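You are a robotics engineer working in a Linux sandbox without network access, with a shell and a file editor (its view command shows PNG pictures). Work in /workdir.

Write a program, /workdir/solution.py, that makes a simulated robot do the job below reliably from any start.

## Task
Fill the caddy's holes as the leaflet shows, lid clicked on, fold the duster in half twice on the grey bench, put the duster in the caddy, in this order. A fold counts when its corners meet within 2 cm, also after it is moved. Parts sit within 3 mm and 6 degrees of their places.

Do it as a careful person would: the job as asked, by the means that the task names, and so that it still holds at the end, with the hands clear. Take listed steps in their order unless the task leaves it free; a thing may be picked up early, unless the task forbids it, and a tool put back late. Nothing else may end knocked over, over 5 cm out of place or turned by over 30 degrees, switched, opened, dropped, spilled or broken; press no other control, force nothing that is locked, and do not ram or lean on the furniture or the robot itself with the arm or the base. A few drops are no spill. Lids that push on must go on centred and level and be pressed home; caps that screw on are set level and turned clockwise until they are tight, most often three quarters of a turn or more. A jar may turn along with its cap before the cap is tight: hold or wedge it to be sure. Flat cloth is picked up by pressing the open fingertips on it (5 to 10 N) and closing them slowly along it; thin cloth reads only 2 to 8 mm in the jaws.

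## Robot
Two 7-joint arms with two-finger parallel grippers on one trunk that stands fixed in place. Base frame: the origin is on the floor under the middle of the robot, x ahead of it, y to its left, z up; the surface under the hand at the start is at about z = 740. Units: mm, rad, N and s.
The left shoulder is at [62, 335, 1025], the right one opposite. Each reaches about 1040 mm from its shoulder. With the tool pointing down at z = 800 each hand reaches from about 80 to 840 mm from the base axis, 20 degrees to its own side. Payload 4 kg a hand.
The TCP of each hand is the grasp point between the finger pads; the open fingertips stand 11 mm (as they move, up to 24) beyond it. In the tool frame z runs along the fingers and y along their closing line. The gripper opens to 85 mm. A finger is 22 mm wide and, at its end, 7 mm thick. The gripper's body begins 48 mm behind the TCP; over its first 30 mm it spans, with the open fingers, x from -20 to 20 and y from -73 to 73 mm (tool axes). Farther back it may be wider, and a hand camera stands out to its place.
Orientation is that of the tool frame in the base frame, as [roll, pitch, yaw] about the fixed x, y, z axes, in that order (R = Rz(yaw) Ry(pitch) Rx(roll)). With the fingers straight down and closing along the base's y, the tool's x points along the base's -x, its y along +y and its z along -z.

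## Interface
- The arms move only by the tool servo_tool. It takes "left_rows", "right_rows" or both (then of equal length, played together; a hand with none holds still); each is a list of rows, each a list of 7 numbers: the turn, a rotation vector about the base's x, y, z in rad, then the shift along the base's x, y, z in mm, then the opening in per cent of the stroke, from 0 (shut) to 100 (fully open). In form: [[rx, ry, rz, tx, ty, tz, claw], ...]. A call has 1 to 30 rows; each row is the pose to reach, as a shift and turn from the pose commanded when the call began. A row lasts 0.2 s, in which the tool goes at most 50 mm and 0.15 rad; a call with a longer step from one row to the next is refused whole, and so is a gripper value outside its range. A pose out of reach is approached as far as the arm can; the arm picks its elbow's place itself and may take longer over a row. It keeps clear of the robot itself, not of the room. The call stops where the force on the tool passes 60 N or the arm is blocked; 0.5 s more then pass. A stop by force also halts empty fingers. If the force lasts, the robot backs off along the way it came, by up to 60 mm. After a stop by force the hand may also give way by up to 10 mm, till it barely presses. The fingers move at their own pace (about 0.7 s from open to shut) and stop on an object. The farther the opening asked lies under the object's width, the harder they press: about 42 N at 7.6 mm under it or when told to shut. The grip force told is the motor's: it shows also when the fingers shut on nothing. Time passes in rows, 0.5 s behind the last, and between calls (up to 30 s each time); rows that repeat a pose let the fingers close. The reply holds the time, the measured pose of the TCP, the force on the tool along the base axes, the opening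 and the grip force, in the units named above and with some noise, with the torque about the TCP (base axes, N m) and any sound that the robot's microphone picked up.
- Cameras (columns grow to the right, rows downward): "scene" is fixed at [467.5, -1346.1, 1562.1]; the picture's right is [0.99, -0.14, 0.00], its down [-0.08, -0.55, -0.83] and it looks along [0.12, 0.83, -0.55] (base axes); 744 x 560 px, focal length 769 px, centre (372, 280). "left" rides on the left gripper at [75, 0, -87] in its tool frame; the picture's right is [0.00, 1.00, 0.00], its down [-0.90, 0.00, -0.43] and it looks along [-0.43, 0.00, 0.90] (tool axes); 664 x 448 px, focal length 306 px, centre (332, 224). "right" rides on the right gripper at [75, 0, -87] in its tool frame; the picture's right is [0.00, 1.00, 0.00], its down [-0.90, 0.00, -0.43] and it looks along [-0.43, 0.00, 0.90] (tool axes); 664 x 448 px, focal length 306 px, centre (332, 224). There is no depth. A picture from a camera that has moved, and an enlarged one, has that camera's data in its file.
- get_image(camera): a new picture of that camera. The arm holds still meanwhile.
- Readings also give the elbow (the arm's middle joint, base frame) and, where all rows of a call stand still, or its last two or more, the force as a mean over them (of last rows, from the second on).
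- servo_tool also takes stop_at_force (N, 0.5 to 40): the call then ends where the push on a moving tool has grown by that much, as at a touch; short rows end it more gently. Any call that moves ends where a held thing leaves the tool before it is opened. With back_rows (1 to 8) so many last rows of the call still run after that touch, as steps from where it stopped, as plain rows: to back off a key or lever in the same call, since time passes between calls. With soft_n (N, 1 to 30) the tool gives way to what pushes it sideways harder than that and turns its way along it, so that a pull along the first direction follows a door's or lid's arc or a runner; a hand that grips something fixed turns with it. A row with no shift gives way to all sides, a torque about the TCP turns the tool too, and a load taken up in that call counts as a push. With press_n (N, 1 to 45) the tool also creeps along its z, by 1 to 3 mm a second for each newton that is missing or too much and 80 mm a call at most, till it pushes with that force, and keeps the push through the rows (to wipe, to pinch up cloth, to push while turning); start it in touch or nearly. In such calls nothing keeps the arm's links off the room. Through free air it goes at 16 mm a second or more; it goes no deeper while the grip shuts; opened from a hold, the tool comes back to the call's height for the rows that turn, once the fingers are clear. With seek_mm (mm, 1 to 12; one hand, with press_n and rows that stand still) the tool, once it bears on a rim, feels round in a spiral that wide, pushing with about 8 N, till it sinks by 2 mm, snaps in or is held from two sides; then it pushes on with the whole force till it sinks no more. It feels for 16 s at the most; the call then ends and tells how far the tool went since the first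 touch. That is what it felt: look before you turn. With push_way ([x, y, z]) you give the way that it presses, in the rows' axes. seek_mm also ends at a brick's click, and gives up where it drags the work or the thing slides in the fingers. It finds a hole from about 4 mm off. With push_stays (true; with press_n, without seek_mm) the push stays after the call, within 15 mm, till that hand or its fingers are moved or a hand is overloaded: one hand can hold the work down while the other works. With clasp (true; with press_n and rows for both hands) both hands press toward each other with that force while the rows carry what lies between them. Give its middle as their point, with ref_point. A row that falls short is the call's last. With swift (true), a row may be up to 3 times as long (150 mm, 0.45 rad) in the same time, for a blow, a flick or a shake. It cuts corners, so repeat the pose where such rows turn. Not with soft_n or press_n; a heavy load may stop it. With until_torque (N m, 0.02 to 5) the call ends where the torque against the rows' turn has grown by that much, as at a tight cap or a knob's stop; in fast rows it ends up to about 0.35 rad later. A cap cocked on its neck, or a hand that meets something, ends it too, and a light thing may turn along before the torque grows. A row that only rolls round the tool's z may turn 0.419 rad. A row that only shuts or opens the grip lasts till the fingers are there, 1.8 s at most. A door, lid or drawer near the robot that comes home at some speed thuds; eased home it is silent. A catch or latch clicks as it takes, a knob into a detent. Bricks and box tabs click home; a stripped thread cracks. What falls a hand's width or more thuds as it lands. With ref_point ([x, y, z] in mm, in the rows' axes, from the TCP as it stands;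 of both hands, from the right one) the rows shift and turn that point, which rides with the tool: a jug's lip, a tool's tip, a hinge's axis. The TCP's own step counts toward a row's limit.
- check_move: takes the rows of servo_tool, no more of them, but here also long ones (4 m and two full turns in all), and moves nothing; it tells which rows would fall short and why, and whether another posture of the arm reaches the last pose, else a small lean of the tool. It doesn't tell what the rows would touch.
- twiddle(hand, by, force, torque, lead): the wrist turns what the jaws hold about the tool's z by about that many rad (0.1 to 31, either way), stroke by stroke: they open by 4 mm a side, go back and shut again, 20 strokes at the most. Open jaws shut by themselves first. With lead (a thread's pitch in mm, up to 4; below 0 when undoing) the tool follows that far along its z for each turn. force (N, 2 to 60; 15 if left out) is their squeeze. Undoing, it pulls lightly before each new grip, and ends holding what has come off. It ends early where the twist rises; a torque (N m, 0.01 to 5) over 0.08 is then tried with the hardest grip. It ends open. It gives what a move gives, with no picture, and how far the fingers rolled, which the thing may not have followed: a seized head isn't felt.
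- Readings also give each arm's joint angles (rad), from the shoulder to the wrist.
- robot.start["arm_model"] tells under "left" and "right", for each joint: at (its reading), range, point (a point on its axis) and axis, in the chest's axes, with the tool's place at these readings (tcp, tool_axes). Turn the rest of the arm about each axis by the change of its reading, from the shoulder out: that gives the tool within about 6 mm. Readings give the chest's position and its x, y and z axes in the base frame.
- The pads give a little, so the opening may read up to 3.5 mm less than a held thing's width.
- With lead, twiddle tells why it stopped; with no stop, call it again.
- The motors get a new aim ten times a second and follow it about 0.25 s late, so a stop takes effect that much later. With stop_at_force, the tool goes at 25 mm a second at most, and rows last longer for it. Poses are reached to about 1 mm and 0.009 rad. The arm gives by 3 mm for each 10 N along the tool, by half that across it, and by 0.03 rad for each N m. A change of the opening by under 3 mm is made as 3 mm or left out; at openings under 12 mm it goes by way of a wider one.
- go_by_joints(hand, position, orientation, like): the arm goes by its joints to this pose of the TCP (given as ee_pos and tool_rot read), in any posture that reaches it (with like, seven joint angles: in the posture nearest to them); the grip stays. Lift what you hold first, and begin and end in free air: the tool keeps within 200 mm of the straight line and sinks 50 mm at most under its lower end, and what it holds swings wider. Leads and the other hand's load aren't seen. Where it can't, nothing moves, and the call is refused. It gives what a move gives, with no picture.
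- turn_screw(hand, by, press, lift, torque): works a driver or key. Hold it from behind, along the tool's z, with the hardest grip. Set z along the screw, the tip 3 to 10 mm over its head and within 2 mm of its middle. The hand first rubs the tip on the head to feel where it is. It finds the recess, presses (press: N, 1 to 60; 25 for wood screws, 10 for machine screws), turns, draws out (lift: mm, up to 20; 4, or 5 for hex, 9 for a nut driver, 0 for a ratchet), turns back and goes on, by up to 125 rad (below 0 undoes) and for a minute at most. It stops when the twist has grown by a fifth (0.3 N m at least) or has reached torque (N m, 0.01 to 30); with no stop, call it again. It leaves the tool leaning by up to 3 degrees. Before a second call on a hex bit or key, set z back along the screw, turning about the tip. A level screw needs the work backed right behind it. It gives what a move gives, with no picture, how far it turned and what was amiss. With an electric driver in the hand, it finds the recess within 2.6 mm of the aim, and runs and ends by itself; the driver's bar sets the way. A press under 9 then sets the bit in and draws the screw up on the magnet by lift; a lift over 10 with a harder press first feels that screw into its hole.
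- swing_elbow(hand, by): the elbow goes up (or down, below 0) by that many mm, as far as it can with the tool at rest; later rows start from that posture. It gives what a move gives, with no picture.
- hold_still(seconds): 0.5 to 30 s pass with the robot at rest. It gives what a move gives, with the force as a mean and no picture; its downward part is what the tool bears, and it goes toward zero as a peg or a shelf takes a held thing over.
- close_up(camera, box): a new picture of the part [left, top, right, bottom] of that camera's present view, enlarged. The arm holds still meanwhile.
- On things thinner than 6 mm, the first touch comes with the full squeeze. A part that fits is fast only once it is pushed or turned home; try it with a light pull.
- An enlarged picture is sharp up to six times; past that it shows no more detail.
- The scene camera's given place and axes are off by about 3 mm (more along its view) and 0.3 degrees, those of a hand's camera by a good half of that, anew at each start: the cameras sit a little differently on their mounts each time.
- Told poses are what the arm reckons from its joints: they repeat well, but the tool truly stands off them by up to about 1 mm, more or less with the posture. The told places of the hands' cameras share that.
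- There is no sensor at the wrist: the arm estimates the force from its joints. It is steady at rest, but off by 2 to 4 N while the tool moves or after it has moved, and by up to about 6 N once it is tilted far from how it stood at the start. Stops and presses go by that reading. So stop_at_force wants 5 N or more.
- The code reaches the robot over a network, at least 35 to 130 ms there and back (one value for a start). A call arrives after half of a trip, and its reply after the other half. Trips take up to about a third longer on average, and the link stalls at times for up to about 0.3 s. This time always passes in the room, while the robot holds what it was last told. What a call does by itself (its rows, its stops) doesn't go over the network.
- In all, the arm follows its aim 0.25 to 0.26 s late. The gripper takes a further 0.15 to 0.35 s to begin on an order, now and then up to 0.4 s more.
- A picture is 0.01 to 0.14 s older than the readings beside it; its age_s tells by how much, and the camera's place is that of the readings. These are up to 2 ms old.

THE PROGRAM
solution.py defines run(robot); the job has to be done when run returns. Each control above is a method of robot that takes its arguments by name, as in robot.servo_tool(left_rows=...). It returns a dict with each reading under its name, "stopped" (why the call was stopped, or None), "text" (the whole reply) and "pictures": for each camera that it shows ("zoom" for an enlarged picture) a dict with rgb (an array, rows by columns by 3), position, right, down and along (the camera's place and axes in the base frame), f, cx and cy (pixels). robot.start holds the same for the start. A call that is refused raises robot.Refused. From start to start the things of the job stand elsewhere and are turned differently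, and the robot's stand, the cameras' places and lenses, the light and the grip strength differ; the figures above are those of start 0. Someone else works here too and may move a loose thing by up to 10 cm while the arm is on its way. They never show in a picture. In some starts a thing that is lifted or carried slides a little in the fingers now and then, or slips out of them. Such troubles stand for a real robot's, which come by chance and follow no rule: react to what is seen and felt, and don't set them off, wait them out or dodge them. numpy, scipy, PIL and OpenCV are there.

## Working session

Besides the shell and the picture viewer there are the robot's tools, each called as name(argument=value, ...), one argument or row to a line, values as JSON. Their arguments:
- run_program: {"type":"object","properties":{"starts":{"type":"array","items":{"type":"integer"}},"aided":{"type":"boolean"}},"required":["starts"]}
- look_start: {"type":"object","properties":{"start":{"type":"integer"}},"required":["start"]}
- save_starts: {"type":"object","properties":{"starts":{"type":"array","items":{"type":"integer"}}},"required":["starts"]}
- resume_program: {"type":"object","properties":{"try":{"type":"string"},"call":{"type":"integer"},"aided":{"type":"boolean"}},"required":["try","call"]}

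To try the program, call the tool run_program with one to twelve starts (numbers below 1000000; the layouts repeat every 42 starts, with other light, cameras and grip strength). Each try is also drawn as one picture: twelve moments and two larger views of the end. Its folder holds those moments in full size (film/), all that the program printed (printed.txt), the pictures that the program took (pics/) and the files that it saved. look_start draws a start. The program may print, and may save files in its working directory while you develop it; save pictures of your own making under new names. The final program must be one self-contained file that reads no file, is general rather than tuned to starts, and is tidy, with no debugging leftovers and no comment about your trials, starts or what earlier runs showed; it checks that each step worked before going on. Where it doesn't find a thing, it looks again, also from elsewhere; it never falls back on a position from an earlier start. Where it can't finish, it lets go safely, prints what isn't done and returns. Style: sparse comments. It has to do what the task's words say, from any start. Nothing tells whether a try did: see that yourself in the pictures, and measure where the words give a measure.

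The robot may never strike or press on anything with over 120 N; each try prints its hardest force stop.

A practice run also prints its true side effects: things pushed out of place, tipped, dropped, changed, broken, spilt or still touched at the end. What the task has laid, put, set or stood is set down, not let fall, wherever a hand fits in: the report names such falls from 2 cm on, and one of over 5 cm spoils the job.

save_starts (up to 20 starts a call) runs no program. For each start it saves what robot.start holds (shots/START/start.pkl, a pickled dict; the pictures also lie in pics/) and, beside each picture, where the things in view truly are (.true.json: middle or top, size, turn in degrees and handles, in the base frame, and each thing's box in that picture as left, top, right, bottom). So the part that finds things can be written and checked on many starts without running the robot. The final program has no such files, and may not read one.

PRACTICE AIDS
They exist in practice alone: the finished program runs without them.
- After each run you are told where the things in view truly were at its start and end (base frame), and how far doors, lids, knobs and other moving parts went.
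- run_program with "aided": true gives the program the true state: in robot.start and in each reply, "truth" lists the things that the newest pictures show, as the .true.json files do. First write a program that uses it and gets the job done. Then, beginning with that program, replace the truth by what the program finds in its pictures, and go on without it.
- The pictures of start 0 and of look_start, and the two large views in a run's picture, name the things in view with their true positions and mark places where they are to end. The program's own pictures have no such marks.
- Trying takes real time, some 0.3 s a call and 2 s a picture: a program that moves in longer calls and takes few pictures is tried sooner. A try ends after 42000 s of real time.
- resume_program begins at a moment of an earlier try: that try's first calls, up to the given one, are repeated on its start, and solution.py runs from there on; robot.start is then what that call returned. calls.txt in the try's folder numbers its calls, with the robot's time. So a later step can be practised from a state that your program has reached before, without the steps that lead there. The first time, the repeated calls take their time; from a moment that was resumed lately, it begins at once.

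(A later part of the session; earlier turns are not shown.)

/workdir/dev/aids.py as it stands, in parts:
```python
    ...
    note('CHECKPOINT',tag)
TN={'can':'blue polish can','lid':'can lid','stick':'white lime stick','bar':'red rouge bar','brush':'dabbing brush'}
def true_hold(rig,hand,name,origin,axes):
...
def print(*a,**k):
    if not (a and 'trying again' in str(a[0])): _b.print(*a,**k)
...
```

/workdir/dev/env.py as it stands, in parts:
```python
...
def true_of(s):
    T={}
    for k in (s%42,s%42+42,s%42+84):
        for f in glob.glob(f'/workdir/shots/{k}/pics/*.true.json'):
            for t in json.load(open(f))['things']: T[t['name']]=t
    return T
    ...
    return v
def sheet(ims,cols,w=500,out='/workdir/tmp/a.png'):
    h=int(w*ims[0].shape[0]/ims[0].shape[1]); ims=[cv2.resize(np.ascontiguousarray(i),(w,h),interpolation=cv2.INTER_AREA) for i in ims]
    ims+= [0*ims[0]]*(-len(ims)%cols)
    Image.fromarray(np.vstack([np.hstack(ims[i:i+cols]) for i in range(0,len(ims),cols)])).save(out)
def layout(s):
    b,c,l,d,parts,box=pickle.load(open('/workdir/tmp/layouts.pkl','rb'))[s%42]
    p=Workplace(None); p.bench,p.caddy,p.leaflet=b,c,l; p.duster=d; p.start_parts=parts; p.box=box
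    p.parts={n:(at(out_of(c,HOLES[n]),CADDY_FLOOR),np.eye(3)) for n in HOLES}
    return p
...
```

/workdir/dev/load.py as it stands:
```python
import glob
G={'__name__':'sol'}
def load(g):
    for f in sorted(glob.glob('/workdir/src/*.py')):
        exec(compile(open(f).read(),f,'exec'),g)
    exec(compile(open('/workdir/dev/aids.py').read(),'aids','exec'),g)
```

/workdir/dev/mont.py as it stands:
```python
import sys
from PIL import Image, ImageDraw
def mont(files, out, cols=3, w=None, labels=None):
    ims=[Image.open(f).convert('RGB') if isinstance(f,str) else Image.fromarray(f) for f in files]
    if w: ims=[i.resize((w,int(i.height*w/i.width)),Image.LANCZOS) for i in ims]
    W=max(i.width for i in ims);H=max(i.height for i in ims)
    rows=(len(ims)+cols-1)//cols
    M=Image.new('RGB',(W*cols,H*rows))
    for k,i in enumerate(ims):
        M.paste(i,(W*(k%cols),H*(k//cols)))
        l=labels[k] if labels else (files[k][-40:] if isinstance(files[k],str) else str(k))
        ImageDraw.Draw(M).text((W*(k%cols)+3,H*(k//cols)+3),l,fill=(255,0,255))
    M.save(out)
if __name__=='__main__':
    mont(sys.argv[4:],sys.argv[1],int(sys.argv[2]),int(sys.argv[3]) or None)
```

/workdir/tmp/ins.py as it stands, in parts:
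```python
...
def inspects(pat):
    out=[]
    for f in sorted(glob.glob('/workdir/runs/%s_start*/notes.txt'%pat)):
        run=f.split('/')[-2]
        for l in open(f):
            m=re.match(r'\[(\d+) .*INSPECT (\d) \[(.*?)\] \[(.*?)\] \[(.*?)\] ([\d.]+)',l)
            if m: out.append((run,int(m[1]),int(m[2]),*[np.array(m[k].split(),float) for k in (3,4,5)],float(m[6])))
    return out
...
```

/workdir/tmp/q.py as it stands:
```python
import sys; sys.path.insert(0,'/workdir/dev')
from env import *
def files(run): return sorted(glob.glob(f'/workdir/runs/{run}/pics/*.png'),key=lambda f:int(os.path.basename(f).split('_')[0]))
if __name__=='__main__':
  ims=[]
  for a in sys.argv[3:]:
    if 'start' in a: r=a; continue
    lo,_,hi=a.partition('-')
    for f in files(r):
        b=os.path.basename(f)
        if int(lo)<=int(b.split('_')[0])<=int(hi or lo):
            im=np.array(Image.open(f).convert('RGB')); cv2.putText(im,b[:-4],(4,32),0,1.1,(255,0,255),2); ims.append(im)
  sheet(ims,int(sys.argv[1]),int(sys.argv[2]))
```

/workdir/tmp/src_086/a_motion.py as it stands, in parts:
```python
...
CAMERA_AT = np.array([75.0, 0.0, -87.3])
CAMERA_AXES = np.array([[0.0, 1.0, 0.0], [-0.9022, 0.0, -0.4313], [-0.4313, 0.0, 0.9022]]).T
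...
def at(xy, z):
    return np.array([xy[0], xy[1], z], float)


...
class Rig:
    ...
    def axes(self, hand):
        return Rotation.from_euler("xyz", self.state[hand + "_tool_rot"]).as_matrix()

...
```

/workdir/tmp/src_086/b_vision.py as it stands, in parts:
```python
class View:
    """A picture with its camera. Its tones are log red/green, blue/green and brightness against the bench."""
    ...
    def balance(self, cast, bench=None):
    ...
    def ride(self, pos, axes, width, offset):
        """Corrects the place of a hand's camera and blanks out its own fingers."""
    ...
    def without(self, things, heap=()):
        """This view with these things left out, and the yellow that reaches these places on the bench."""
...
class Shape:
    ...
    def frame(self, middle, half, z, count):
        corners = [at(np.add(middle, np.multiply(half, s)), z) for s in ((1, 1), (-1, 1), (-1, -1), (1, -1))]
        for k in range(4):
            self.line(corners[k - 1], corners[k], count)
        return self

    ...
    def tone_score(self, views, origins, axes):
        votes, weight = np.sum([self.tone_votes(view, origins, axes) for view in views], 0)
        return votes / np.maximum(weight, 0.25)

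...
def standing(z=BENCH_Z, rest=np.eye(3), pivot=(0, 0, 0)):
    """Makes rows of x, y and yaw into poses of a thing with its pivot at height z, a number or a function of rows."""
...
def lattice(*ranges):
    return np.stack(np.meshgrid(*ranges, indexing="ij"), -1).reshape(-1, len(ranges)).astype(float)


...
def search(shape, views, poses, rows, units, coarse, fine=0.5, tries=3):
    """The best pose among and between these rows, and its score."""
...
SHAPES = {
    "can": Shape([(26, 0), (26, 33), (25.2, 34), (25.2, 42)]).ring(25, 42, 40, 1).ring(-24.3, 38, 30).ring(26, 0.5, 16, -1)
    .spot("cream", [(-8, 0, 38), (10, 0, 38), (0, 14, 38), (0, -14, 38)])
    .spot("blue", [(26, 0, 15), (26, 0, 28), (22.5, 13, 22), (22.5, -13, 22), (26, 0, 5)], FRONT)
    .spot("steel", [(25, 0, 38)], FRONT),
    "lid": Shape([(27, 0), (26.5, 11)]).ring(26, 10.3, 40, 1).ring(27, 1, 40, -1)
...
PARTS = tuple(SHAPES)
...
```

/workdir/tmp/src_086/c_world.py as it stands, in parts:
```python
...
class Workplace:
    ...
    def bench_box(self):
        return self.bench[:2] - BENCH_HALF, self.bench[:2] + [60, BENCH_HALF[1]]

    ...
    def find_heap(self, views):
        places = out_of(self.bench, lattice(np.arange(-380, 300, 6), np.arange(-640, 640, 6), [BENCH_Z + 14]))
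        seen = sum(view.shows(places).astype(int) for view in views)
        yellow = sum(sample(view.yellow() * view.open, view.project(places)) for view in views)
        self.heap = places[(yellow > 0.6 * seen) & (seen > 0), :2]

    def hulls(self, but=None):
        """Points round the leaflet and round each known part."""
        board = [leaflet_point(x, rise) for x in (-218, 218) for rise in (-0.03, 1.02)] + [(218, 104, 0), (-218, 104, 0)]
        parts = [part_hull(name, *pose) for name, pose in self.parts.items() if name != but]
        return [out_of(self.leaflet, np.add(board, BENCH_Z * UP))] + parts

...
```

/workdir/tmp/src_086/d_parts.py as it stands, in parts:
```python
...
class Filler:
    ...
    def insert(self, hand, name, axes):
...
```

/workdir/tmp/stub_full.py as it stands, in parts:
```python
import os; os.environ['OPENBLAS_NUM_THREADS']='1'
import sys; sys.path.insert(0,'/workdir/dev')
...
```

```bash
cd /workdir && sed -n 262,275p src/b_vision.py; cat > tmp/w1.py <<'EOF'
import os; os.environ['OPENBLAS_NUM_THREADS']='1'
import sys; sys.path.insert(0,'/workdir/tmp')
from q import *
import env
env.note=lambda *a:None
N={'blue polish can':'can','can lid':'lid','white lime stick':'stick','red rouge bar':'bar','dabbing brush':'brush'}
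def handview(d,cast=None):
    v=View(d,cast); axes=v.frame@CAMERA_AXES.T; v.ride(v.origin-axes@CAMERA_AT,axes,85,np.zeros(3)); return v
def raw(f):
    d=json.load(open(f[:-4]+'.json')); d['rgb']=np.array(Image.open(f).convert('RGB')); return d
F='/workdir/keep/surveys.pkl'
S=pickle.load(open(F,'rb')) if os.path.exists(F) else {}
def gather(pat):
    for d in sorted(glob.glob('/workdir/runs/%s_start*'%pat)):
        r=d.split('/')[-1]; fs=[f for f in files(r) if '/000_' not in f and ('left' in f or 'right' in f)][:4]
        if len(fs)==4: S[r]=[raw(f) for f in fs]
    pickle.dump(S,open(F,'wb'))
def prep(r):
    s=int(r.split('start')[1]); p=layout(s); p.parts={}
    V=[handview(d) for d in S[r]]
    for v in V[:2]: v.balance(None,p.bench_box())
    for v in V[2:]: v.balance(V[0 if v.origin[1]>60 else 1].cast if abs(v.origin[1])>150 else None,p.bench_box())
    p.find_heap(V); T={N[n]:np.array(t['centre']) for n,t in true_of(s).items() if n in N}
    return p,V,T
def one(r):
    p,V,T=prep(r); o=r[2:3]+r[9:].rjust(4)
    V=[v.without(p.hulls(),p.heap) for v in V]
    for name in PARTS:
        sc={}
        for k,c in T.items():
            rows=at(c,0)+lattice(np.arange(-20,21,4),np.arange(-20,21,4),(0,.52,1.05) if name=='bar' else [0])
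            row,s=search(SHAPES[name],V,standing(),rows,(1,1,.07*(name=='bar')),3,1.2); sc[k]=s,float(SHAPES[name].tone_score(V,*standing()(row[None]))[0])
        k=max((k for k in sc if k!=name),key=lambda k:sc[k][0])
        o+=' | %s %.2f t%.2f /%s %.2f t%.2f'%(name[:3],*sc[name],k[:3],*sc[k])
    return o.replace('0.','.')
if __name__=='__main__':
    if len(sys.argv)>1: gather(sys.argv[1])
    import multiprocessing as mp
    for o in mp.Pool(2).imap(one,list(S)): print(o)
EOF
python3 tmp/w1.py '08[46]'
```

```text
def search(shape, views, poses, rows, units, coarse, fine=0.5, tries=3):
    """The best pose among and between these rows, and its score."""
    def in_chunks(function, some):
        return np.concatenate([function(*poses(c)) for c in np.array_split(some, len(some) // 4000 + 1)])

    tones = in_chunks(lambda *pose: shape.tone_score(views, *pose), rows)
    rows = rows[tones >= 0.7 * tones.max() - 0.05] if tones.max() > 0.15 else rows[:1]
    if len(rows) > 1500:
        rows = rows[np.argsort(-in_chunks(lambda *pose: shape.score(views, *pose, coarse, 4), rows))[:1500]]
    scores = in_chunks(lambda *pose: shape.score(views, *pose, coarse), rows)
    found = []
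    while len(rows) and len(found) < tries:
        row = rows[np.argmax(scores)]
        found.append(refine(shape, views, poses, row, units, coarse, fine))
4  25 | can .39 t.62 /lid .17 t.28 | lid .64 t1.00 /can .30 t.62 | sti .50 t.92 /bru .19 t.61 | bar .52 t.85 /sti .07 t.00 | bru .46 t.84 /bar .06 t.04
4  26 | can .48 t.75 /lid .18 t.41 | lid .70 t1.00 /can .52 t.90 | sti .44 t.89 /lid .20 t.81 | bar .60 t.94 /sti .05 t.00 | bru .41 t.81 /sti .10 t.42
4  31 | can .52 t.82 /lid .16 t.24 | lid .62 t.98 /can .62 t.91 | sti .48 t.91 /lid .19 t.75 | bar .58 t.92 /bru .57 t.92 | bru .50 t.91 /bar .07 t.01
4  32 | can .50 t.87 /sti .13 t.37 | lid .70 t1.00 /can .32 t.67 | sti .56 t.88 /lid .16 t.74 | bar .60 t1.00 /can .05 t.00 | bru .47 t.88 /sti .10 t.09
4  33 | can .55 t.82 /lid .20 t.33 | lid .76 t1.00 /can .35 t.86 | sti .68 t.99 /lid .23 t.85 | bar .54 t.91 /sti .11 t.00 | bru .38 t.77 /sti .10 t.00
4  34 | can .53 t.84 /lid .23 t.47 | lid .70 t1.00 /can .30 t.75 | sti .69 t1.00 /lid .27 t.93 | bar .53 t.85 /bru .06 t.00 | bru .54 t.94 /lid .08 t.24
4  35 | can .54 t.82 /lid .32 t.46 | lid .76 t1.00 /can .34 t.65 | sti .64 t1.00 /lid .27 t.78 | bar .60 t.96 /can .05 t.00 | bru .48 t.94 /lid .14 t.38
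4  37 | can .51 t.76 /lid .25 t.29 | lid .71 t1.00 /can .31 t.76 | sti .53 t.92 /lid .36 t.92 | bar .61 t.95 /can .04 t.00 | bru .55 t1.00 /lid .10 t.41
4  38 | can .48 t.70 /lid .24 t.25 | lid .75 t1.00 /can .43 t.72 | sti .44 t.81 /lid .34 t.97 | bar .63 t1.00 /can .05 t.00 | bru .43 t.93 /lid .12 t.42
4  43 | can .46 t.78 /lid .23 t.43 | lid .62 t.99 /can .47 t.87 | sti .43 t.92 /lid .36 t.99 | bar .40 t.83 /bru .05 t.00 | bru .42 t.89 /bar .08 t.09
4  45 | can .53 t.84 /lid .21 t.36 | lid .70 t1.00 /can .30 t.65 | sti .52 t.91 /lid .28 t.84 | bar .60 t1.00 /bru .06 t.00 | bru .61 t.96 /lid .07 t.20
4  60 | can .53 t.80 /lid .18 t.33 | lid .70 t.99 /can .33 t.66 | sti .65 t1.00 /lid .27 t.89 | bar .63 t.96 /can .05 t.00 | bru .56 t1.00 /bar .09 t.36
6 100 | can .49 t.78 /lid .21 t.34 | lid .72 t1.00 /can .62 t.97 | sti .68 t1.00 /lid .26 t.85 | bar .60 t.94 /bru .07 t.00 | bru .55 t.92 /sti .06 t.01
6 101 | can .53 t.77 /lid .24 t.34 | lid .69 t1.00 /can .63 t.91 | sti .51 t.92 /lid .35 t.97 | bar .63 t1.00 /sti .07 t.00 | bru .56 t1.00 /bar .11 t.48
6 102 | can .39 t.64 /lid .16 t.33 | lid .67 t1.00 /can .43 t.90 | sti .60 t1.00 /lid .19 t.84 | bar .61 t.96 /can .05 t.00 | bru .54 t1.00 /bar .08 t.27
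6 103 | can .46 t.74 /lid .20 t.39 | lid .73 t1.00 /can .33 t.79 | sti .58 t.90 /lid .25 t.82 | bar .60 t.97 /bru .06 t.00 | bru .63 t.97 /lid .09 t.46
6 104 | can .69 t.99 /lid .13 t.27 | lid .67 t1.00 /can .54 t.91 | sti .51 t.81 /lid .13 t.64 | bar .55 t.87 /bru .07 t.00 | bru .52 t.94 /lid .52 t.94
6 105 | can .50 t.78 /lid .17 t.34 | lid .69 t1.00 /can .29 t.83 | sti .56 t.92 /lid .27 t.88 | bar .63 t1.00 /bru .08 t.00 | bru .65 t1.00 /bar .06 t.07
6 106 | can .53 t.78 /lid .28 t.42 | lid .71 t1.00 /can .33 t.73 | sti .51 t.88 /lid .35 t.91 | bar .55 t1.00 /sti .08 t.00 | bru .55 t.98 /lid .10 t.20
6 107 | can .39 t.54 /lid .18 t.43 | lid .75 t1.00 /can .59 t.98 | sti .48 t.81 /lid .23 t.86 | bar .56 t.88 /bru .05 t.00 | bru .56 t.90 /bar .07 t.03
6 108 | can .46 t.73 /lid .48 t.73 | lid .71 t1.00 /can .41 t.95 | sti .54 t.90 /lid .38 t1.00 | bar .50 t.93 /bru .07 t.00 | bru .51 t.96 /can .51 t.96
6 111 | can .52 t.81 /lid .21 t.34 | lid .71 t1.00 /can .33 t.68 | sti .56 t.93 /lid .26 t.83 | bar .58 t.91 /bru .07 t.00 | bru .60 t.98 /bar .09 t.34
6 112 | can .50 t.76 /bru .12 t.17 | lid .65 t.99 /can .33 t.56 | sti .56 t.91 /bru .18 t.51 | bar .58 t.94 /lid .58 t.94 | bru .57 t1.00 /bar .10 t.21
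6 113 | can .41 t.64 /lid .24 t.45 | lid .77 t1.00 /can .43 t.73 | sti .46 t.85 /lid .35 t1.00 | bar .66 t1.00 /lid .07 t.00 | bru .60 t1.00 /lid .07 t.18
```

```bash
cd /workdir; wc src/*.py; cat src/c_world.py
```

```text
   314   1631  13077 src/a_motion.py
   386   2591  19720 src/b_vision.py
   376   2350  19378 src/c_world.py
   471   2881  24534 src/d_parts.py
    92    751   6379 src/e_outline.py
   231   1556  12548 src/f_cloth.py
   278   2060  16948 src/g_brink.py
   328   2315  19559 src/h_duster.py
    32    106   1107 src/i_run.py
  2508  16241 133250 total
SIZES = {"can": (26.0, 42.0), "lid": (27.0, 11.0), "stick": (13.0, 56.0), "bar": (16.0, 62.0), "brush": (12.0, 83.0)}
# For each part: its width in the jaws, the height on it that is gripped, and how far the fingertips pass that.
GRIPS = {"can": (52.0, 30.0, 8.5), "lid": (53.5, 6.5, 4.2), "stick": (26.0, 40.0, 14.0),
         "bar": (24.0, 43.0, 15.0), "brush": (20.0, 39.0, 14.0)}
PARK = {hand: (np.array([385.0, 510.0 * SIDE[hand], 950.0]), tool_axes(0.0)) for hand in HANDS}


def nearer_hand(point):
    return "left" if point[1] > 0 else "right"


def hand_balls(width):
    """Balls (x, y, z, radius) that fill a hand, in its tool frame; the first sixteen are the pads."""
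    half, tip = width / 2, fingertip(width)
    finger = [(x, half + 3, tip - z, 5) for x in (-6, 6) for z in (5, 14, 23, 32)]
    links = [(0, half + 7, tip - 26, 9), (0, 46, -78, 21), (0, 15, -68, 20), (55, 28, -148, 24)]
    links += [ball for x in (-6, 6) for ball in ((x, half + 18, tip - 50, 14), (x, half / 2 + 36, -56, 15))]
    body = [(80, 0, -97, 23), (-42, 0, -95, 24), (0, 0, -310, 56)] + [(0, 0, -z, 43) for z in range(118, 300, 32)]
    mirrored = [[(x, y * side, z, r) for x, y, z, r in balls for side in (1, -1)] for balls in (finger, links)]
    return np.array(mirrored[0] + mirrored[1] + body, float)


def placed(balls, pos, axes):
    return np.c_[pos + balls[:, :3] @ axes.T, balls[:, 3]]


def forearm_balls(hand, joints):
    points = chain(hand, joints)[0]
    return np.c_[np.linspace(points[5], points[3], 6), np.linspace(55, 70, 6)]


def box_distance(*overhangs):
    overhangs = np.stack(np.broadcast_arrays(*overhangs))
    return np.linalg.norm(np.maximum(overhangs, 0), axis=0) + np.minimum(overhangs.max(0), 0)


def into(frame, points):
    """The two level coordinates of points in a frame given as x, y and yaw."""
    off = np.asarray(points)[..., :2] - frame[:2]
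    return off @ way(frame[2]), off @ across(way(frame[2]))


def out_of(frame, points):
    points = np.array(points, float)
    points[..., :2] = frame[:2] + points[..., :2] @ np.array([way(frame[2]), across(way(frame[2]))])
    return points


def part_hull(name, origin, axes, margin=2.0):
    radius, height = SIZES[name]
    return origin + np.array([at((radius + margin) * way(a), z) for a in np.arange(0, 6.28, 0.4)
                              for z in (-margin, height + margin)]) @ axes.T


def part_balls(name, origin, axes):
    radius, height = SIZES[name]
    if name in ("can", "lid"):
        balls = [(*(radius - 5) * way(a), z, 5) for a in np.arange(0, 6.28, 0.785) for z in (5, height - 5)]
    else:
        balls = [(0, 0, z, radius) for z in np.linspace(radius, height - radius, 4)]
    return placed(np.array(balls, float), origin, axes)


def is_lying(axes):
    return abs(axes[2, 2]) < 0.5


def resting(name, ground, lying):
    """Makes rows of x, y and yaw into poses of a part that stands, or lies with its top towards yaw."""
    width, height, _ = GRIPS[name]
    if lying:
        return standing(lambda rows: ground(rows) + width / 2, turn([0, math.pi / 2, 0]), height * UP)
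    return standing(ground)


def pose_of(poses, row):
    origins, axes = poses(np.array([row], float))
    return origins[0], axes[0]


def row_of(name, origin, axes):
    return at(origin + GRIPS[name][1] * axes[:, 2], bearing(axes[:, 2 if is_lying(axes) else 0]))


class Workplace:
    """What stands where, and how the hands get about among it."""

    def __init__(self, rig):
        self.rig = rig
        self.bench = self.caddy = self.leaflet = None
        self.parts = {}
        self.heap = np.zeros((0, 2))

    def bench_margin(self, points):
        u, v = into(self.bench, points)
        return np.minimum(BENCH_HALF[0] - np.abs(u), BENCH_HALF[1] - np.abs(v))

    def ground(self, points):
        """The height that a thing at these places rests on."""
        u, v = into(self.caddy, points)
        return np.where((np.abs(u) < 113) & (np.abs(v) < 155), np.where(v < -71, BLOCK_TOP, CADDY_FLOOR), BENCH_Z)

    def caddy_distance(self, points):
        u, v = into(self.caddy, points)
        tray = np.maximum(np.abs(u), np.abs(v - TRAY_MIDDLE[1]))
        return np.minimum(box_distance(np.abs(u) - 113, np.abs(v + 113) - 42, points[..., 2] - BLOCK_TOP),
                          box_distance(np.abs(tray - 109) - 4, points[..., 2] - TRAY_TOP))

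    def leaflet_distance(self, points):
        u, v = into(self.leaflet, points)
        height = points[..., 2] - BENCH_Z
        return box_distance(np.abs(u) - 214, np.max([0.5 * height - 0.866 * (v + 104), height - 270, v - 100], 0))

    def room_on_bench(self, points):
        """How far these places on the bench are from its edges, the caddy and the leaflet."""
        u, v = into(self.caddy, points)
        p, q = into(self.leaflet, points)
        return np.min([self.bench_margin(points), box_distance(np.abs(u) - 113, np.abs(v) - 155),
                       box_distance(np.abs(p) - 214, np.maximum(-104 - q, q - 400))], 0)

    def arm_balls(self, hand):
        rig = self.rig
        return np.r_[placed(hand_balls(rig.width(hand)), rig.pos(hand), rig.axes(hand)), forearm_balls(hand, rig.joints(hand))]

    def clearance(self, balls, skip=(), others=None):
        """The least distance from these balls to anything but the bench, the duster and the skipped things."""
        points, radii = balls[:, :3], balls[:, 3]
        u, v = into(self.bench, points)
        distances = [self.leaflet_distance(points), BENCH_HALF[0] + 50 - u, BENCH_HALF[1] + 180 - v]
        if "caddy" not in skip and self.caddy is not None:
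            distances.append(self.caddy_distance(points))
        for name, (origin, axes) in self.parts.items():
            if name not in skip:
                radius, height = SIZES[name]
                x, y, z = ((points - origin) @ axes).T
                distances.append(box_distance(np.hypot(x, y) - radius, np.abs(z - height / 2) - height / 2))
        if others is not None:
            distances.append((np.linalg.norm(points[:, None] - others[:, :3], axis=2) - others[:, 3]).min(1) - 25)
        return float((np.min(distances, 0) - radii).min())

    def heap_distance(self, balls):
        if not len(self.heap):
            return 999.0
        level = np.linalg.norm(balls[:, None, :2] - self.heap, axis=2).min(1)
        return float((box_distance(level - 4, balls[:, 2] - BENCH_Z - 60) - balls[:, 3]).min())

    def route(self, hand, pos, axes, balls, loaded):
        """The fault and the waypoints of the best way to a pose; a load stays low, over the bench and beside the duster."""
        rig = self.rig
        start, others = rig.pos(hand), self.arm_balls(OTHER[hand])

        def room(pose):
            now = placed(balls, *pose)
            return min(self.clearance(now, others=others), self.heap_distance(now) + 10)

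        def ease(joints):
            return min(self.clearance(forearm_balls(hand, joints), others=others) - 10, 60 * (1.25 - joint_strain(joints)))

        def footing(pose):
            below = at(pose[0] + 20 * pose[1][:, 2], BENCH_Z)
            return min(self.bench_margin(below), self.heap_distance(np.array([[*below, 0]])))

        ends = (start, rig.axes(hand)), (pos, axes)
        wanted = min(12.0 if loaded else 18.0, min(map(room, ends)) - 1)
        sure, easy = min(40.0, min(map(footing, ends)) - 1), min(0.0, ease(rig.joints(hand)) - 3)
        halfway, half_turned = next(rig.legs(hand, [(pos, axes)]))[0](0.5)
        outward = unit((halfway - SHOULDER[hand])[:2])
        upright = tool_axes(split_axes(half_turned)[0])
        best = math.inf, None
        for height, (radius, turned) in itertools.product(
                (0, 860, 915, 970, 1050), ((0, None), (520, half_turned), (400, half_turned), (630, half_turned), (520, upright))):
            goals = [(at(start, height), None)] * bool(height > start[2] + 5)
            if radius:
                goals.append((at(SHOULDER[hand][:2] + radius * outward, max(height, halfway[2])), turned))
            goals += [(at(pos, height), axes)] * bool(height > pos[2] + 5) + [(pos, axes)]
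            poses = rig.poses_along(hand, goals)
            fault = max(0, wanted - min(map(room, poses)))
            if loaded:
                fault += max(0, sure - min(map(footing, poses))) / 20
            if fault < best[0] - 0.1:
                fault += max(0, easy - min(map(ease, rehearse(hand, rig.joints(hand), poses))))
            if fault < best[0] - 0.1:
                best = fault, goals
            if fault < 0.1:
                break
        return best

    def travel(self, hand, pos, axes, claw=None, load=None):
        """Brings a hand through free air to a pose; load is balls in its tool frame."""
        rig = self.rig
        loaded = load is not None
        balls = np.concatenate([hand_balls(max(rig.width(hand), claw or 0))] + [load] * loaded)
        if rig.is_at(hand, pos, axes, 1.0) and claw in (None, rig.claw[hand]):
            return
        for attempt in range(3):
            if attempt == 2 and not loaded:
                self.unwind(hand)
            self.straighten(hand, 40 if attempt == 0 else 2)
            fault, goals = self.route(hand, pos, axes, balls, loaded)
            fault > 4 and note("ROUTE fault", hand, attempt, float(fault), pos, rig.joints(hand))
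            if fault > (4, 8, 16)[attempt]:
                continue
            held = rig.width(hand)
            rig.follow({hand: goals}, {hand: claw}, 140 if loaded else 185)
            if loaded and rig.width(hand) < (held - 2.5 if held > 10 else 0.5):
                raise Failed("the load left the fingers")
            if rig.is_at(hand, pos, axes):
                return
        raise Failed(f"the {hand} hand did not reach its place")

    def straighten(self, hand, sag):
        """Brings an arm's elbow back up if it has sunk by more than sag."""
        rig = self.rig
        top = chain(hand, plain_posture(hand, rig.pos(hand), rig.axes(hand)))[0][3, 2]
        sunk = top - chain(hand, rig.joints(hand))[0][3, 2]
        if sunk > sag:
            with contextlib.suppress(Failed):
                rig.call("swing_elbow", hand=hand, by=float(sunk))

    def unwind(self, hand):
        """Lifts an empty hand well clear and brings its arm back into the plain posture."""
        rig, pos, home = self.rig, self.rig.pos(hand), np.array([460.0, 310.0 * SIDE[hand], 1060.0])
        rig.follow({hand: [(at(pos, max(pos[2], 890)), None), (at((2 * pos + home) / 3, 1020), None)]})
        with contextlib.suppress(Failed):
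            rig.unwind(hand, home, tool_axes(0.0))

    def park(self, hand):
        if norm(self.rig.pos(hand) - PARK[hand][0]) > 10:
            self.travel(hand, *PARK[hand], claw=STROKE)

    def viewpoint(self, hand, point, height, unlike, slant):
        """A pose from which a hand's camera looks down on a point at a slant, away from the given camera places."""
        outward = bearing(point - SHOULDER[hand])
        now = split_axes(self.rig.axes(hand))[0]
        others, balls = self.arm_balls(OTHER[hand]), hand_balls(STROKE)
        best = None
        for swing, pitch, scale in itertools.product(np.arange(-2.4, 2.5, 0.4), (-0.25, 0, 0.2, 0.45, 0.7), (1, 0.75)):
            axes = tool_axes(outward + swing, pitch)
            sight = axes @ CAMERA_AXES @ [0, -0.27, 1]
            camera = point + sight * scale * height / sight[2]
            pos = camera - axes @ CAMERA_AT
            effort = strain(hand, pos, axes)
            cost = effort + 20 * max(effort - 0.9, 0) + (4 + 20 * norm(slant)) * norm(sight[:2] - slant) ** 2 + 3 * (1 - scale)
            cost += 0.2 * abs(wrap(outward + swing - now)) + sum(max(0, 3 - norm(camera - u) / 50) for u in unlike)
            if best is None or cost < best[0]:
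                cost += max(0, 25 - self.clearance(placed(balls, pos, axes), others=others))
            if best is None or cost < best[0]:
                best = cost, pos, axes
        return best[1:]

    def overlook(self, point, height=420.0, unlike=(), slant=(0, 0)):
        point = at(point, BENCH_Z)
        hand = nearer_hand(point)
        if abs(self.rig.pos(OTHER[hand])[1] - point[1]) < 330:
            self.park(OTHER[hand])
        self.travel(hand, *self.viewpoint(hand, point, height, unlike, slant), claw=STROKE)
        return self.picture(hand)

    def picture(self, camera):
        view = self.rig.look(camera)
        view.balance(self.rig.cast.get(camera), self.bench_box())
        corners = lattice(*[(-0.9, 0.9)] * 3)
        balls = np.concatenate([self.arm_balls(hand) for hand in HANDS if hand != camera])
        return view.without([ball[:3] + ball[3] * corners for ball in balls])

    def bench_box(self):
        return self.bench[:2] - BENCH_HALF, self.bench[:2] + [60, BENCH_HALF[1]]

    def survey(self):
        """Finds the bench, the leaflet and the caddy, and returns views of the bench."""
        rig = self.rig
        first = [rig.view_of(camera, rig.robot.start["pictures"][camera]) for camera in HANDS]
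        views = []
        for x, y in ((530, 330), (560, 170), (500, 450)):
            rig.follow({hand: [(at((x, y * SIDE[hand]), 1075), tool_axes(0.0, 0.15))] for hand in HANDS})
            views += [rig.look(hand) for hand in HANDS]
            wide = first + views + [rig.look("scene")]
            if self.find_furniture(wide[:-1], wide[-1]):
                break
        else:
            raise Failed("the bench and the leaflet were not found")
        for view in wide:
            view.balance(None, self.bench_box())
        for hand, view in zip(HANDS, views[-2:]):
            rig.cast[hand] = view.cast
            rig.mount[hand] = mount_offset([view, rig.peer(hand, rig.pos(hand), 45)], rig.width(hand))
        rig.cast["scene"] = wide[-1].cast
        views += [self.overlook(self.bench[:2] + [-170, y]) for y in (380, -40)]
        if not self.find_caddy(wide + views[-2:]):
            self.seek_caddy()
        self.find_heap(views)
        return views

    def find_furniture(self, hand_views, scene_view):
        views = hand_views + [scene_view]
        rows = lattice(np.arange(450, 1000, 7), np.arange(-550, 550, 7), [0])
        x = search(bench_shape(), views, standing(), rows, (1, 1, 0), 5, 2)[0][0]
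        rows = lattice([x], np.arange(-550, 550, 1.5), [0])
        ends = np.prod([bench_end_shape(side).score(hand_views, *standing()(rows), 2.5) for side in (1, -1)], 0) ** 0.5
        self.bench, bench_score = refine(bench_shape(), views, standing(), rows[ends.argmax()], (1, 1, 0.001), 3, 2)
        rows = lattice(np.arange(0, 320, 20), np.arange(-440, 440, 20), np.arange(-2.17, -0.9, 0.12)) + self.bench
        self.leaflet, leaflet_score = search(leaflet_shape(), views, standing(), rows, (1, 1, 0.005), 10, 2)
        note("furniture", self.bench, bench_score, ends.max(), self.leaflet, leaflet_score)
        return min(bench_score, ends.max()) > 0.25 and leaflet_score > 0.28

    def find_caddy(self, views):
        rows = lattice(np.arange(-270, 220, 16), np.arange(-540, 540, 16), np.arange(0, 6.28, 0.175)) + self.bench
        found, score = search(caddy_shape(), views, standing(), rows, (1, 1, 0.008), 8, 1.5)
        note("caddy", found, score)
        if score > 0.35:
            self.set_caddy(found)
        return score > 0.35

    def seek_caddy(self):
        places = [self.bench[:2] + [-120, y] for y in (-330, -100, 150, 400)]
        for place in places if self.caddy is None else [self.caddy[:2]] + places:
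            if self.find_caddy([self.overlook(place)]):
                return
        raise Failed("the caddy was not found")

    def set_caddy(self, frame):
        """Takes the caddy's new place, with the parts that are in it."""
        for name, (origin, axes) in self.parts.items():
            u, v = into(self.caddy, origin)
            if abs(u) < 113 and abs(v) < 155:
                self.parts[name] = out_of(frame, [u, v, origin[2]]), turn((frame[2] - self.caddy[2]) * UP) @ axes
        self.caddy = np.array(frame[:3])

    def find_heap(self, views):
        places = out_of(self.bench, lattice(np.arange(-380, 300, 6), np.arange(-640, 640, 6), [BENCH_Z + 14]))
        seen = sum(view.shows(places).astype(int) for view in views)
        yellow = sum(sample(view.yellow() * view.open, view.project(places)) for view in views)
        self.heap = places[(yellow > 0.6 * seen) & (seen > 0), :2]

    def hulls(self, but=None):
        """Points round the leaflet and round each known part."""
        board = [leaflet_point(x, rise) for x in (-218, 218) for rise in (-0.03, 1.02)] + [(218, 104, 0), (-218, 104, 0)]
        parts = [part_hull(name, *pose) for name, pose in self.parts.items() if name != but]
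        return [out_of(self.leaflet, np.add(board, BENCH_Z * UP))] + parts

    def spot_part(self, name, views, places, lying=False):
        """The score and the pose of the best match of a part at or between these places."""
        yaws = np.arange(0, 6.28, 0.314) if lying else (0, 0.52, 1.05) if name == "bar" else (0,)
        rows = np.concatenate([np.c_[places[:, :2], np.full(len(places), yaw)] for yaw in yaws])
        poses, spin = resting(name, self.ground, lying), 0.04 if lying else 0.07 * (name == "bar")
        row, score = search(SHAPES[name], [view.without(self.hulls(name), self.heap) for view in views], poses, rows, (1, 1, spin), 3, 1.2)
        note("spot", name, lying, row, score)
        return score, pose_of(poses, row)

    def find_parts(self, views):
        places = out_of(self.bench, lattice(np.arange(-345, 260, 4), np.arange(-605, 605, 4)))
        places = places[self.room_on_bench(places) > 5]
        views = [view.without([out_of(self.caddy, lattice((-115, 115), (-157, 157), (BENCH_Z, TRAY_TOP)))]) for view in views]
        for name in ("bar", "can", "stick", "lid", "brush"):
            score, pose = self.spot_part(name, views, places)
            if score > 0.33:
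                self.parts[name] = pose

    def seek_part(self, name, near, empty):
        """Looks for a part, standing or lying, first near a place and then all over, but not at the empty spots."""
        middles = [self.bench[:2] + [x, y] for x in (-200, 20) for y in (0, 380, -380)]
        for middle in middles if near is None else [near[:2]] + middles:
            with contextlib.suppress(Failed):
                views = [self.overlook(middle, 360)]
                views.append(self.overlook(middle, 360, [views[0].origin]))
                places = at(middle, BENCH_Z + 15) + lattice(np.arange(-220, 221, 4), np.arange(-240, 241, 4), [0])
                pixels = np.array([view.project(places) for view in views])
                inside = np.all((pixels > 35) & (pixels < views[0].size - 35), 2).any(0) & (self.bench_margin(places) > 8)
                for spot in empty:
                    inside &= np.linalg.norm(places[:, :2] - spot, axis=1) > 14
                rests = (False,) if name == "lid" else (False, True)
                score, pose = max((self.spot_part(name, views, places[inside], lying) for lying in rests), key=lambda match: match[0])
                if score > 0.33 and all(norm(row_of(name, *pose)[:2] - spot) > 8 for spot in empty):
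                    self.parts[name] = pose
                    return
        raise Failed(f"the {name} was not found")
```

```bash
cd /workdir; cat tmp/w1.py; cat dev/env.py; cat dev/ed.py; cat tmp/q.py
```

```text
import os; os.environ['OPENBLAS_NUM_THREADS']='1'
import sys; sys.path.insert(0,'/workdir/tmp')
from q import *
import env
env.note=lambda *a:None
N={'blue polish can':'can','can lid':'lid','white lime stick':'stick','red rouge bar':'bar','dabbing brush':'brush'}
def handview(d,cast=None):
    v=View(d,cast); axes=v.frame@CAMERA_AXES.T; v.ride(v.origin-axes@CAMERA_AT,axes,85,np.zeros(3)); return v
def raw(f):
    d=json.load(open(f[:-4]+'.json')); d['rgb']=np.array(Image.open(f).convert('RGB')); return d
F='/workdir/keep/surveys.pkl'
S=pickle.load(open(F,'rb')) if os.path.exists(F) else {}
def gather(pat):
    for d in sorted(glob.glob('/workdir/runs/%s_start*'%pat)):
        r=d.split('/')[-1]; fs=[f for f in files(r) if '/000_' not in f and ('left' in f or 'right' in f)][:4]
        if len(fs)==4: S[r]=[raw(f) for f in fs]
    pickle.dump(S,open(F,'wb'))
def prep(r):
    s=int(r.split('start')[1]); p=layout(s); p.parts={}
    V=[handview(d) for d in S[r]]
    for v in V[:2]: v.balance(None,p.bench_box())
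    for v in V[2:]: v.balance(V[0 if v.origin[1]>60 else 1].cast if abs(v.origin[1])>150 else None,p.bench_box())
    p.find_heap(V); T={N[n]:np.array(t['centre']) for n,t in true_of(s).items() if n in N}
    return p,V,T
def one(r):
    p,V,T=prep(r); o=r[2:3]+r[9:].rjust(4)
    V=[v.without(p.hulls(),p.heap) for v in V]
    for name in PARTS:
        sc={}
        for k,c in T.items():
            rows=at(c,0)+lattice(np.arange(-20,21,4),np.arange(-20,21,4),(0,.52,1.05) if name=='bar' else [0])
            row,s=search(SHAPES[name],V,standing(),rows,(1,1,.07*(name=='bar')),3,1.2); sc[k]=s,float(SHAPES[name].tone_score(V,*standing()(row[None]))[0])
        k=max((k for k in sc if k!=name),key=lambda k:sc[k][0])
        o+=' | %s %.2f t%.2f /%s %.2f t%.2f'%(name[:3],*sc[name],k[:3],*sc[k])
    return o.replace('0.','.')
if __name__=='__main__':
    if len(sys.argv)>1: gather(sys.argv[1])
    import multiprocessing as mp
    for o in mp.Pool(2).imap(one,list(S)): print(o)
import sys,pickle,json,glob,os; sys.path.insert(0,'/workdir/dev')
import load; load.load(globals())
from mont import mont
from PIL import Image
def mkview(d):
    v=View.__new__(View); v.__dict__.update(d); return v
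def fileview(png):
    d=json.load(open(png[:-4]+'.json')); d['rgb']=np.array(Image.open(png).convert('RGB')); return View(d)
def true_of(s):
    T={}
    for k in (s%42,s%42+42,s%42+84):
        for f in glob.glob(f'/workdir/shots/{k}/pics/*.true.json'):
            for t in json.load(open(f))['things']: T[t['name']]=t
    return T
def mkview(d,cast=None):
    return View(dict(rgb=d['rgb'],position=d['origin'],right=d['frame'][:,0],down=d['frame'][:,1],along=d['frame'][:,2],f=d['f'],cx=d['centre'][0]+.5,cy=d['centre'][1]+.5),cast)
def draw(im,v,shape,origins,axes,col=(0,255,0),k=1):
    p,t,seen=shape.outline(v,origins,axes)
    for q in v.project(p[0][seen[0]]):
        if abs(q).max()<5000: cv2.circle(im,tuple(np.round(((q+.5)*k-.5)*16).astype(int).tolist()),16,col,-1,cv2.LINE_AA,4)
    return im
def runviews(run):
    out={}
    with open(f'/workdir/runs/{run}/views.pkl','rb') as f:
        while True:
            try: r=pickle.load(f)
            except EOFError: break
            out[r[0]]=r
    return out
def runfile(run,n):
    fs=sorted(f for f in glob.glob(f'/workdir/runs/{run}/pics/*.png') if not os.path.basename(f).startswith('000_'))
    fs.sort(key=lambda f:int(os.path.basename(f).split('_')[0]))
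    ks=sorted(runviews(run)); return fs[len(fs)-len(ks)+ks.index(n)]
def runview(run,n):
    r=runviews(run)[n]; f=runfile(run,n)
    d=json.load(open(f[:-4]+'.json')); d['rgb']=np.array(Image.open(f).convert('RGB')); v=View(d,r[3])
    if r[2]: v.ride(*r[2])
    v.state=r[4]; v.cam=r[1]; v.hand=r[2]
    return v
def sheet(ims,cols,w=500,out='/workdir/tmp/a.png'):
    h=int(w*ims[0].shape[0]/ims[0].shape[1]); ims=[cv2.resize(np.ascontiguousarray(i),(w,h),interpolation=cv2.INTER_AREA) for i in ims]
    ims+= [0*ims[0]]*(-len(ims)%cols)
    Image.fromarray(np.vstack([np.hstack(ims[i:i+cols]) for i in range(0,len(ims),cols)])).save(out)
def layout(s):
    b,c,l,d,parts,box=pickle.load(open('/workdir/tmp/layouts.pkl','rb'))[s%42]
    p=Workplace(None); p.bench,p.caddy,p.leaflet=b,c,l; p.duster=d; p.start_parts=parts; p.box=box
    p.parts={n:(at(out_of(c,HOLES[n]),CADDY_FLOOR),np.eye(3)) for n in HOLES}
    return p
def plan_im(p,polys=(),label=''):
    im=np.full((200,300,3),255,np.uint8); f=lambda q:np.c_[160-np.array(q)[:,1]/6.2,195-np.array(q)[:,0]/6.2].astype(np.int32)
    R=lambda fr,a,b,c=None:out_of(fr,[(a,b),(-a,b),(-a,-b if c is None else c),(a,-b if c is None else c)])
    cv2.polylines(im,[f(R(p.bench,360,620))],True,(0,0,0)); cv2.fillPoly(im,[f(R(p.caddy,113,155))],(200,150,90)); cv2.fillPoly(im,[f(R(p.caddy,113,-71,-155))],(130,60,30)); cv2.fillPoly(im,[f(R(p.leaflet,210,100))],(150,150,255))
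    cv2.fillPoly(im,[f(p.box)],(240,220,0))
    for q in f(list(p.start_parts.values())): cv2.circle(im,tuple(q.tolist()),3,(0,0,200),-1)
    for h in HANDS: cv2.circle(im,tuple(f([SHOULDER[h]])[0].tolist()),int(712/6.2),(0,180,0))
    for q in polys: cv2.polylines(im,[f(q)],True,(255,0,0))
    cv2.putText(im,label,(2,12),0,0.45,(255,0,255)); return im
def looks(run,cams=('left',),r=260,mark=True):
    ims=[]
    for n,rec in sorted(runviews(run).items()):
        if rec[1] not in cams: continue
        v=runview(run,n); t=[t for t in v.state.get('truth') or [] if t['name']=='duster']
        if rec[1]=='scene':
            h=v.rgb.shape[0]; im=cv2.resize(v.rgb[:,(v.rgb.shape[1]-h)//2:][:,:h],(520,520))
        else:
            y=v.yellow()
            if y.sum()<800 or v.origin[2]<1000 or v.f>345: continue
            c=v.on_level(np.argwhere(y).mean(0)[::-1],742) if not t else t[0]['centre']
            s=np.linspace(r,-r,520); P=at(c,742)+np.dstack([*np.meshgrid(s,s,indexing='ij'),np.zeros((520,520))])
            im=cv2.remap(v.rgb,v.project(P).astype(np.float32),None,cv2.INTER_CUBIC)
            if t and mark:
                for i,k in enumerate(t[0]['own_corners']):
                    q=v.on_level(v.project(np.array(k)),742); cv2.circle(im,(int(260-(q[1]-c[1])*260/r),int(260-(q[0]-c[0])*260/r)),4,[(255,0,0),(0,160,0),(0,0,255),(255,255,255)][i],-1)
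        cv2.putText(im,'%s %d'%(run,n),(4,22),0,0.7,(255,0,255),2); ims.append(im)
    return ims
_runview0=runview
_KEEP={}
def runview(run,n):
    f='/workdir/keep/%s.pkl'%run
    if run not in _KEEP: _KEEP.clear(); _KEEP[run]=pickle.load(open(f,'rb')) if os.path.exists(f) else {}
    if n not in _KEEP[run]: return _runview0(run,n)
    png,d,r=_KEEP[run][n]; import io
    d=dict(d); d['rgb']=np.array(Image.open(io.BytesIO(png)).convert('RGB')); v=View(d,r[3])
    if r[2]: v.ride(*r[2])
    v.state=r[4]; v.cam=r[1]; v.hand=r[2]
    return v
def keep(run,ns):
    rv=runviews(run); out={}
    for n in ns:
        if n in rv: f=runfile(run,n); out[n]=(open(f,'rb').read(),json.load(open(f[:-4]+'.json')),rv[n])
    pickle.dump(out,open('/workdir/keep/%s.pkl'%run,'wb'))
def sub(f,a,b,n=1):
    import glob
    if len(f)==1: f=glob.glob('/workdir/src/%s_*.py'%f)[0]
    s=open(f).read(); assert a in s,(f,a); open(f,'w').write(s.replace(a,b,n))
def between(f,a,b,new):
    import glob
    if len(f)==1: f=glob.glob('/workdir/src/%s_*.py'%f)[0]
    s=open(f).read(); i=s.index(a); j=s.index(b,i) if b else len(s); open(f,'w').write(s[:i]+new+s[j:])
import sys; sys.path.insert(0,'/workdir/dev')
from env import *
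def files(run): return sorted(glob.glob(f'/workdir/runs/{run}/pics/*.png'),key=lambda f:int(os.path.basename(f).split('_')[0]))
if __name__=='__main__':
  ims=[]
  for a in sys.argv[3:]:
    if 'start' in a: r=a; continue
    lo,_,hi=a.partition('-')
    for f in files(r):
        b=os.path.basename(f)
        if int(lo)<=int(b.split('_')[0])<=int(hi or lo):
            im=np.array(Image.open(f).convert('RGB')); cv2.putText(im,b[:-4],(4,32),0,1.1,(255,0,255),2); ims.append(im)
  sheet(ims,int(sys.argv[1]),int(sys.argv[2]))
```

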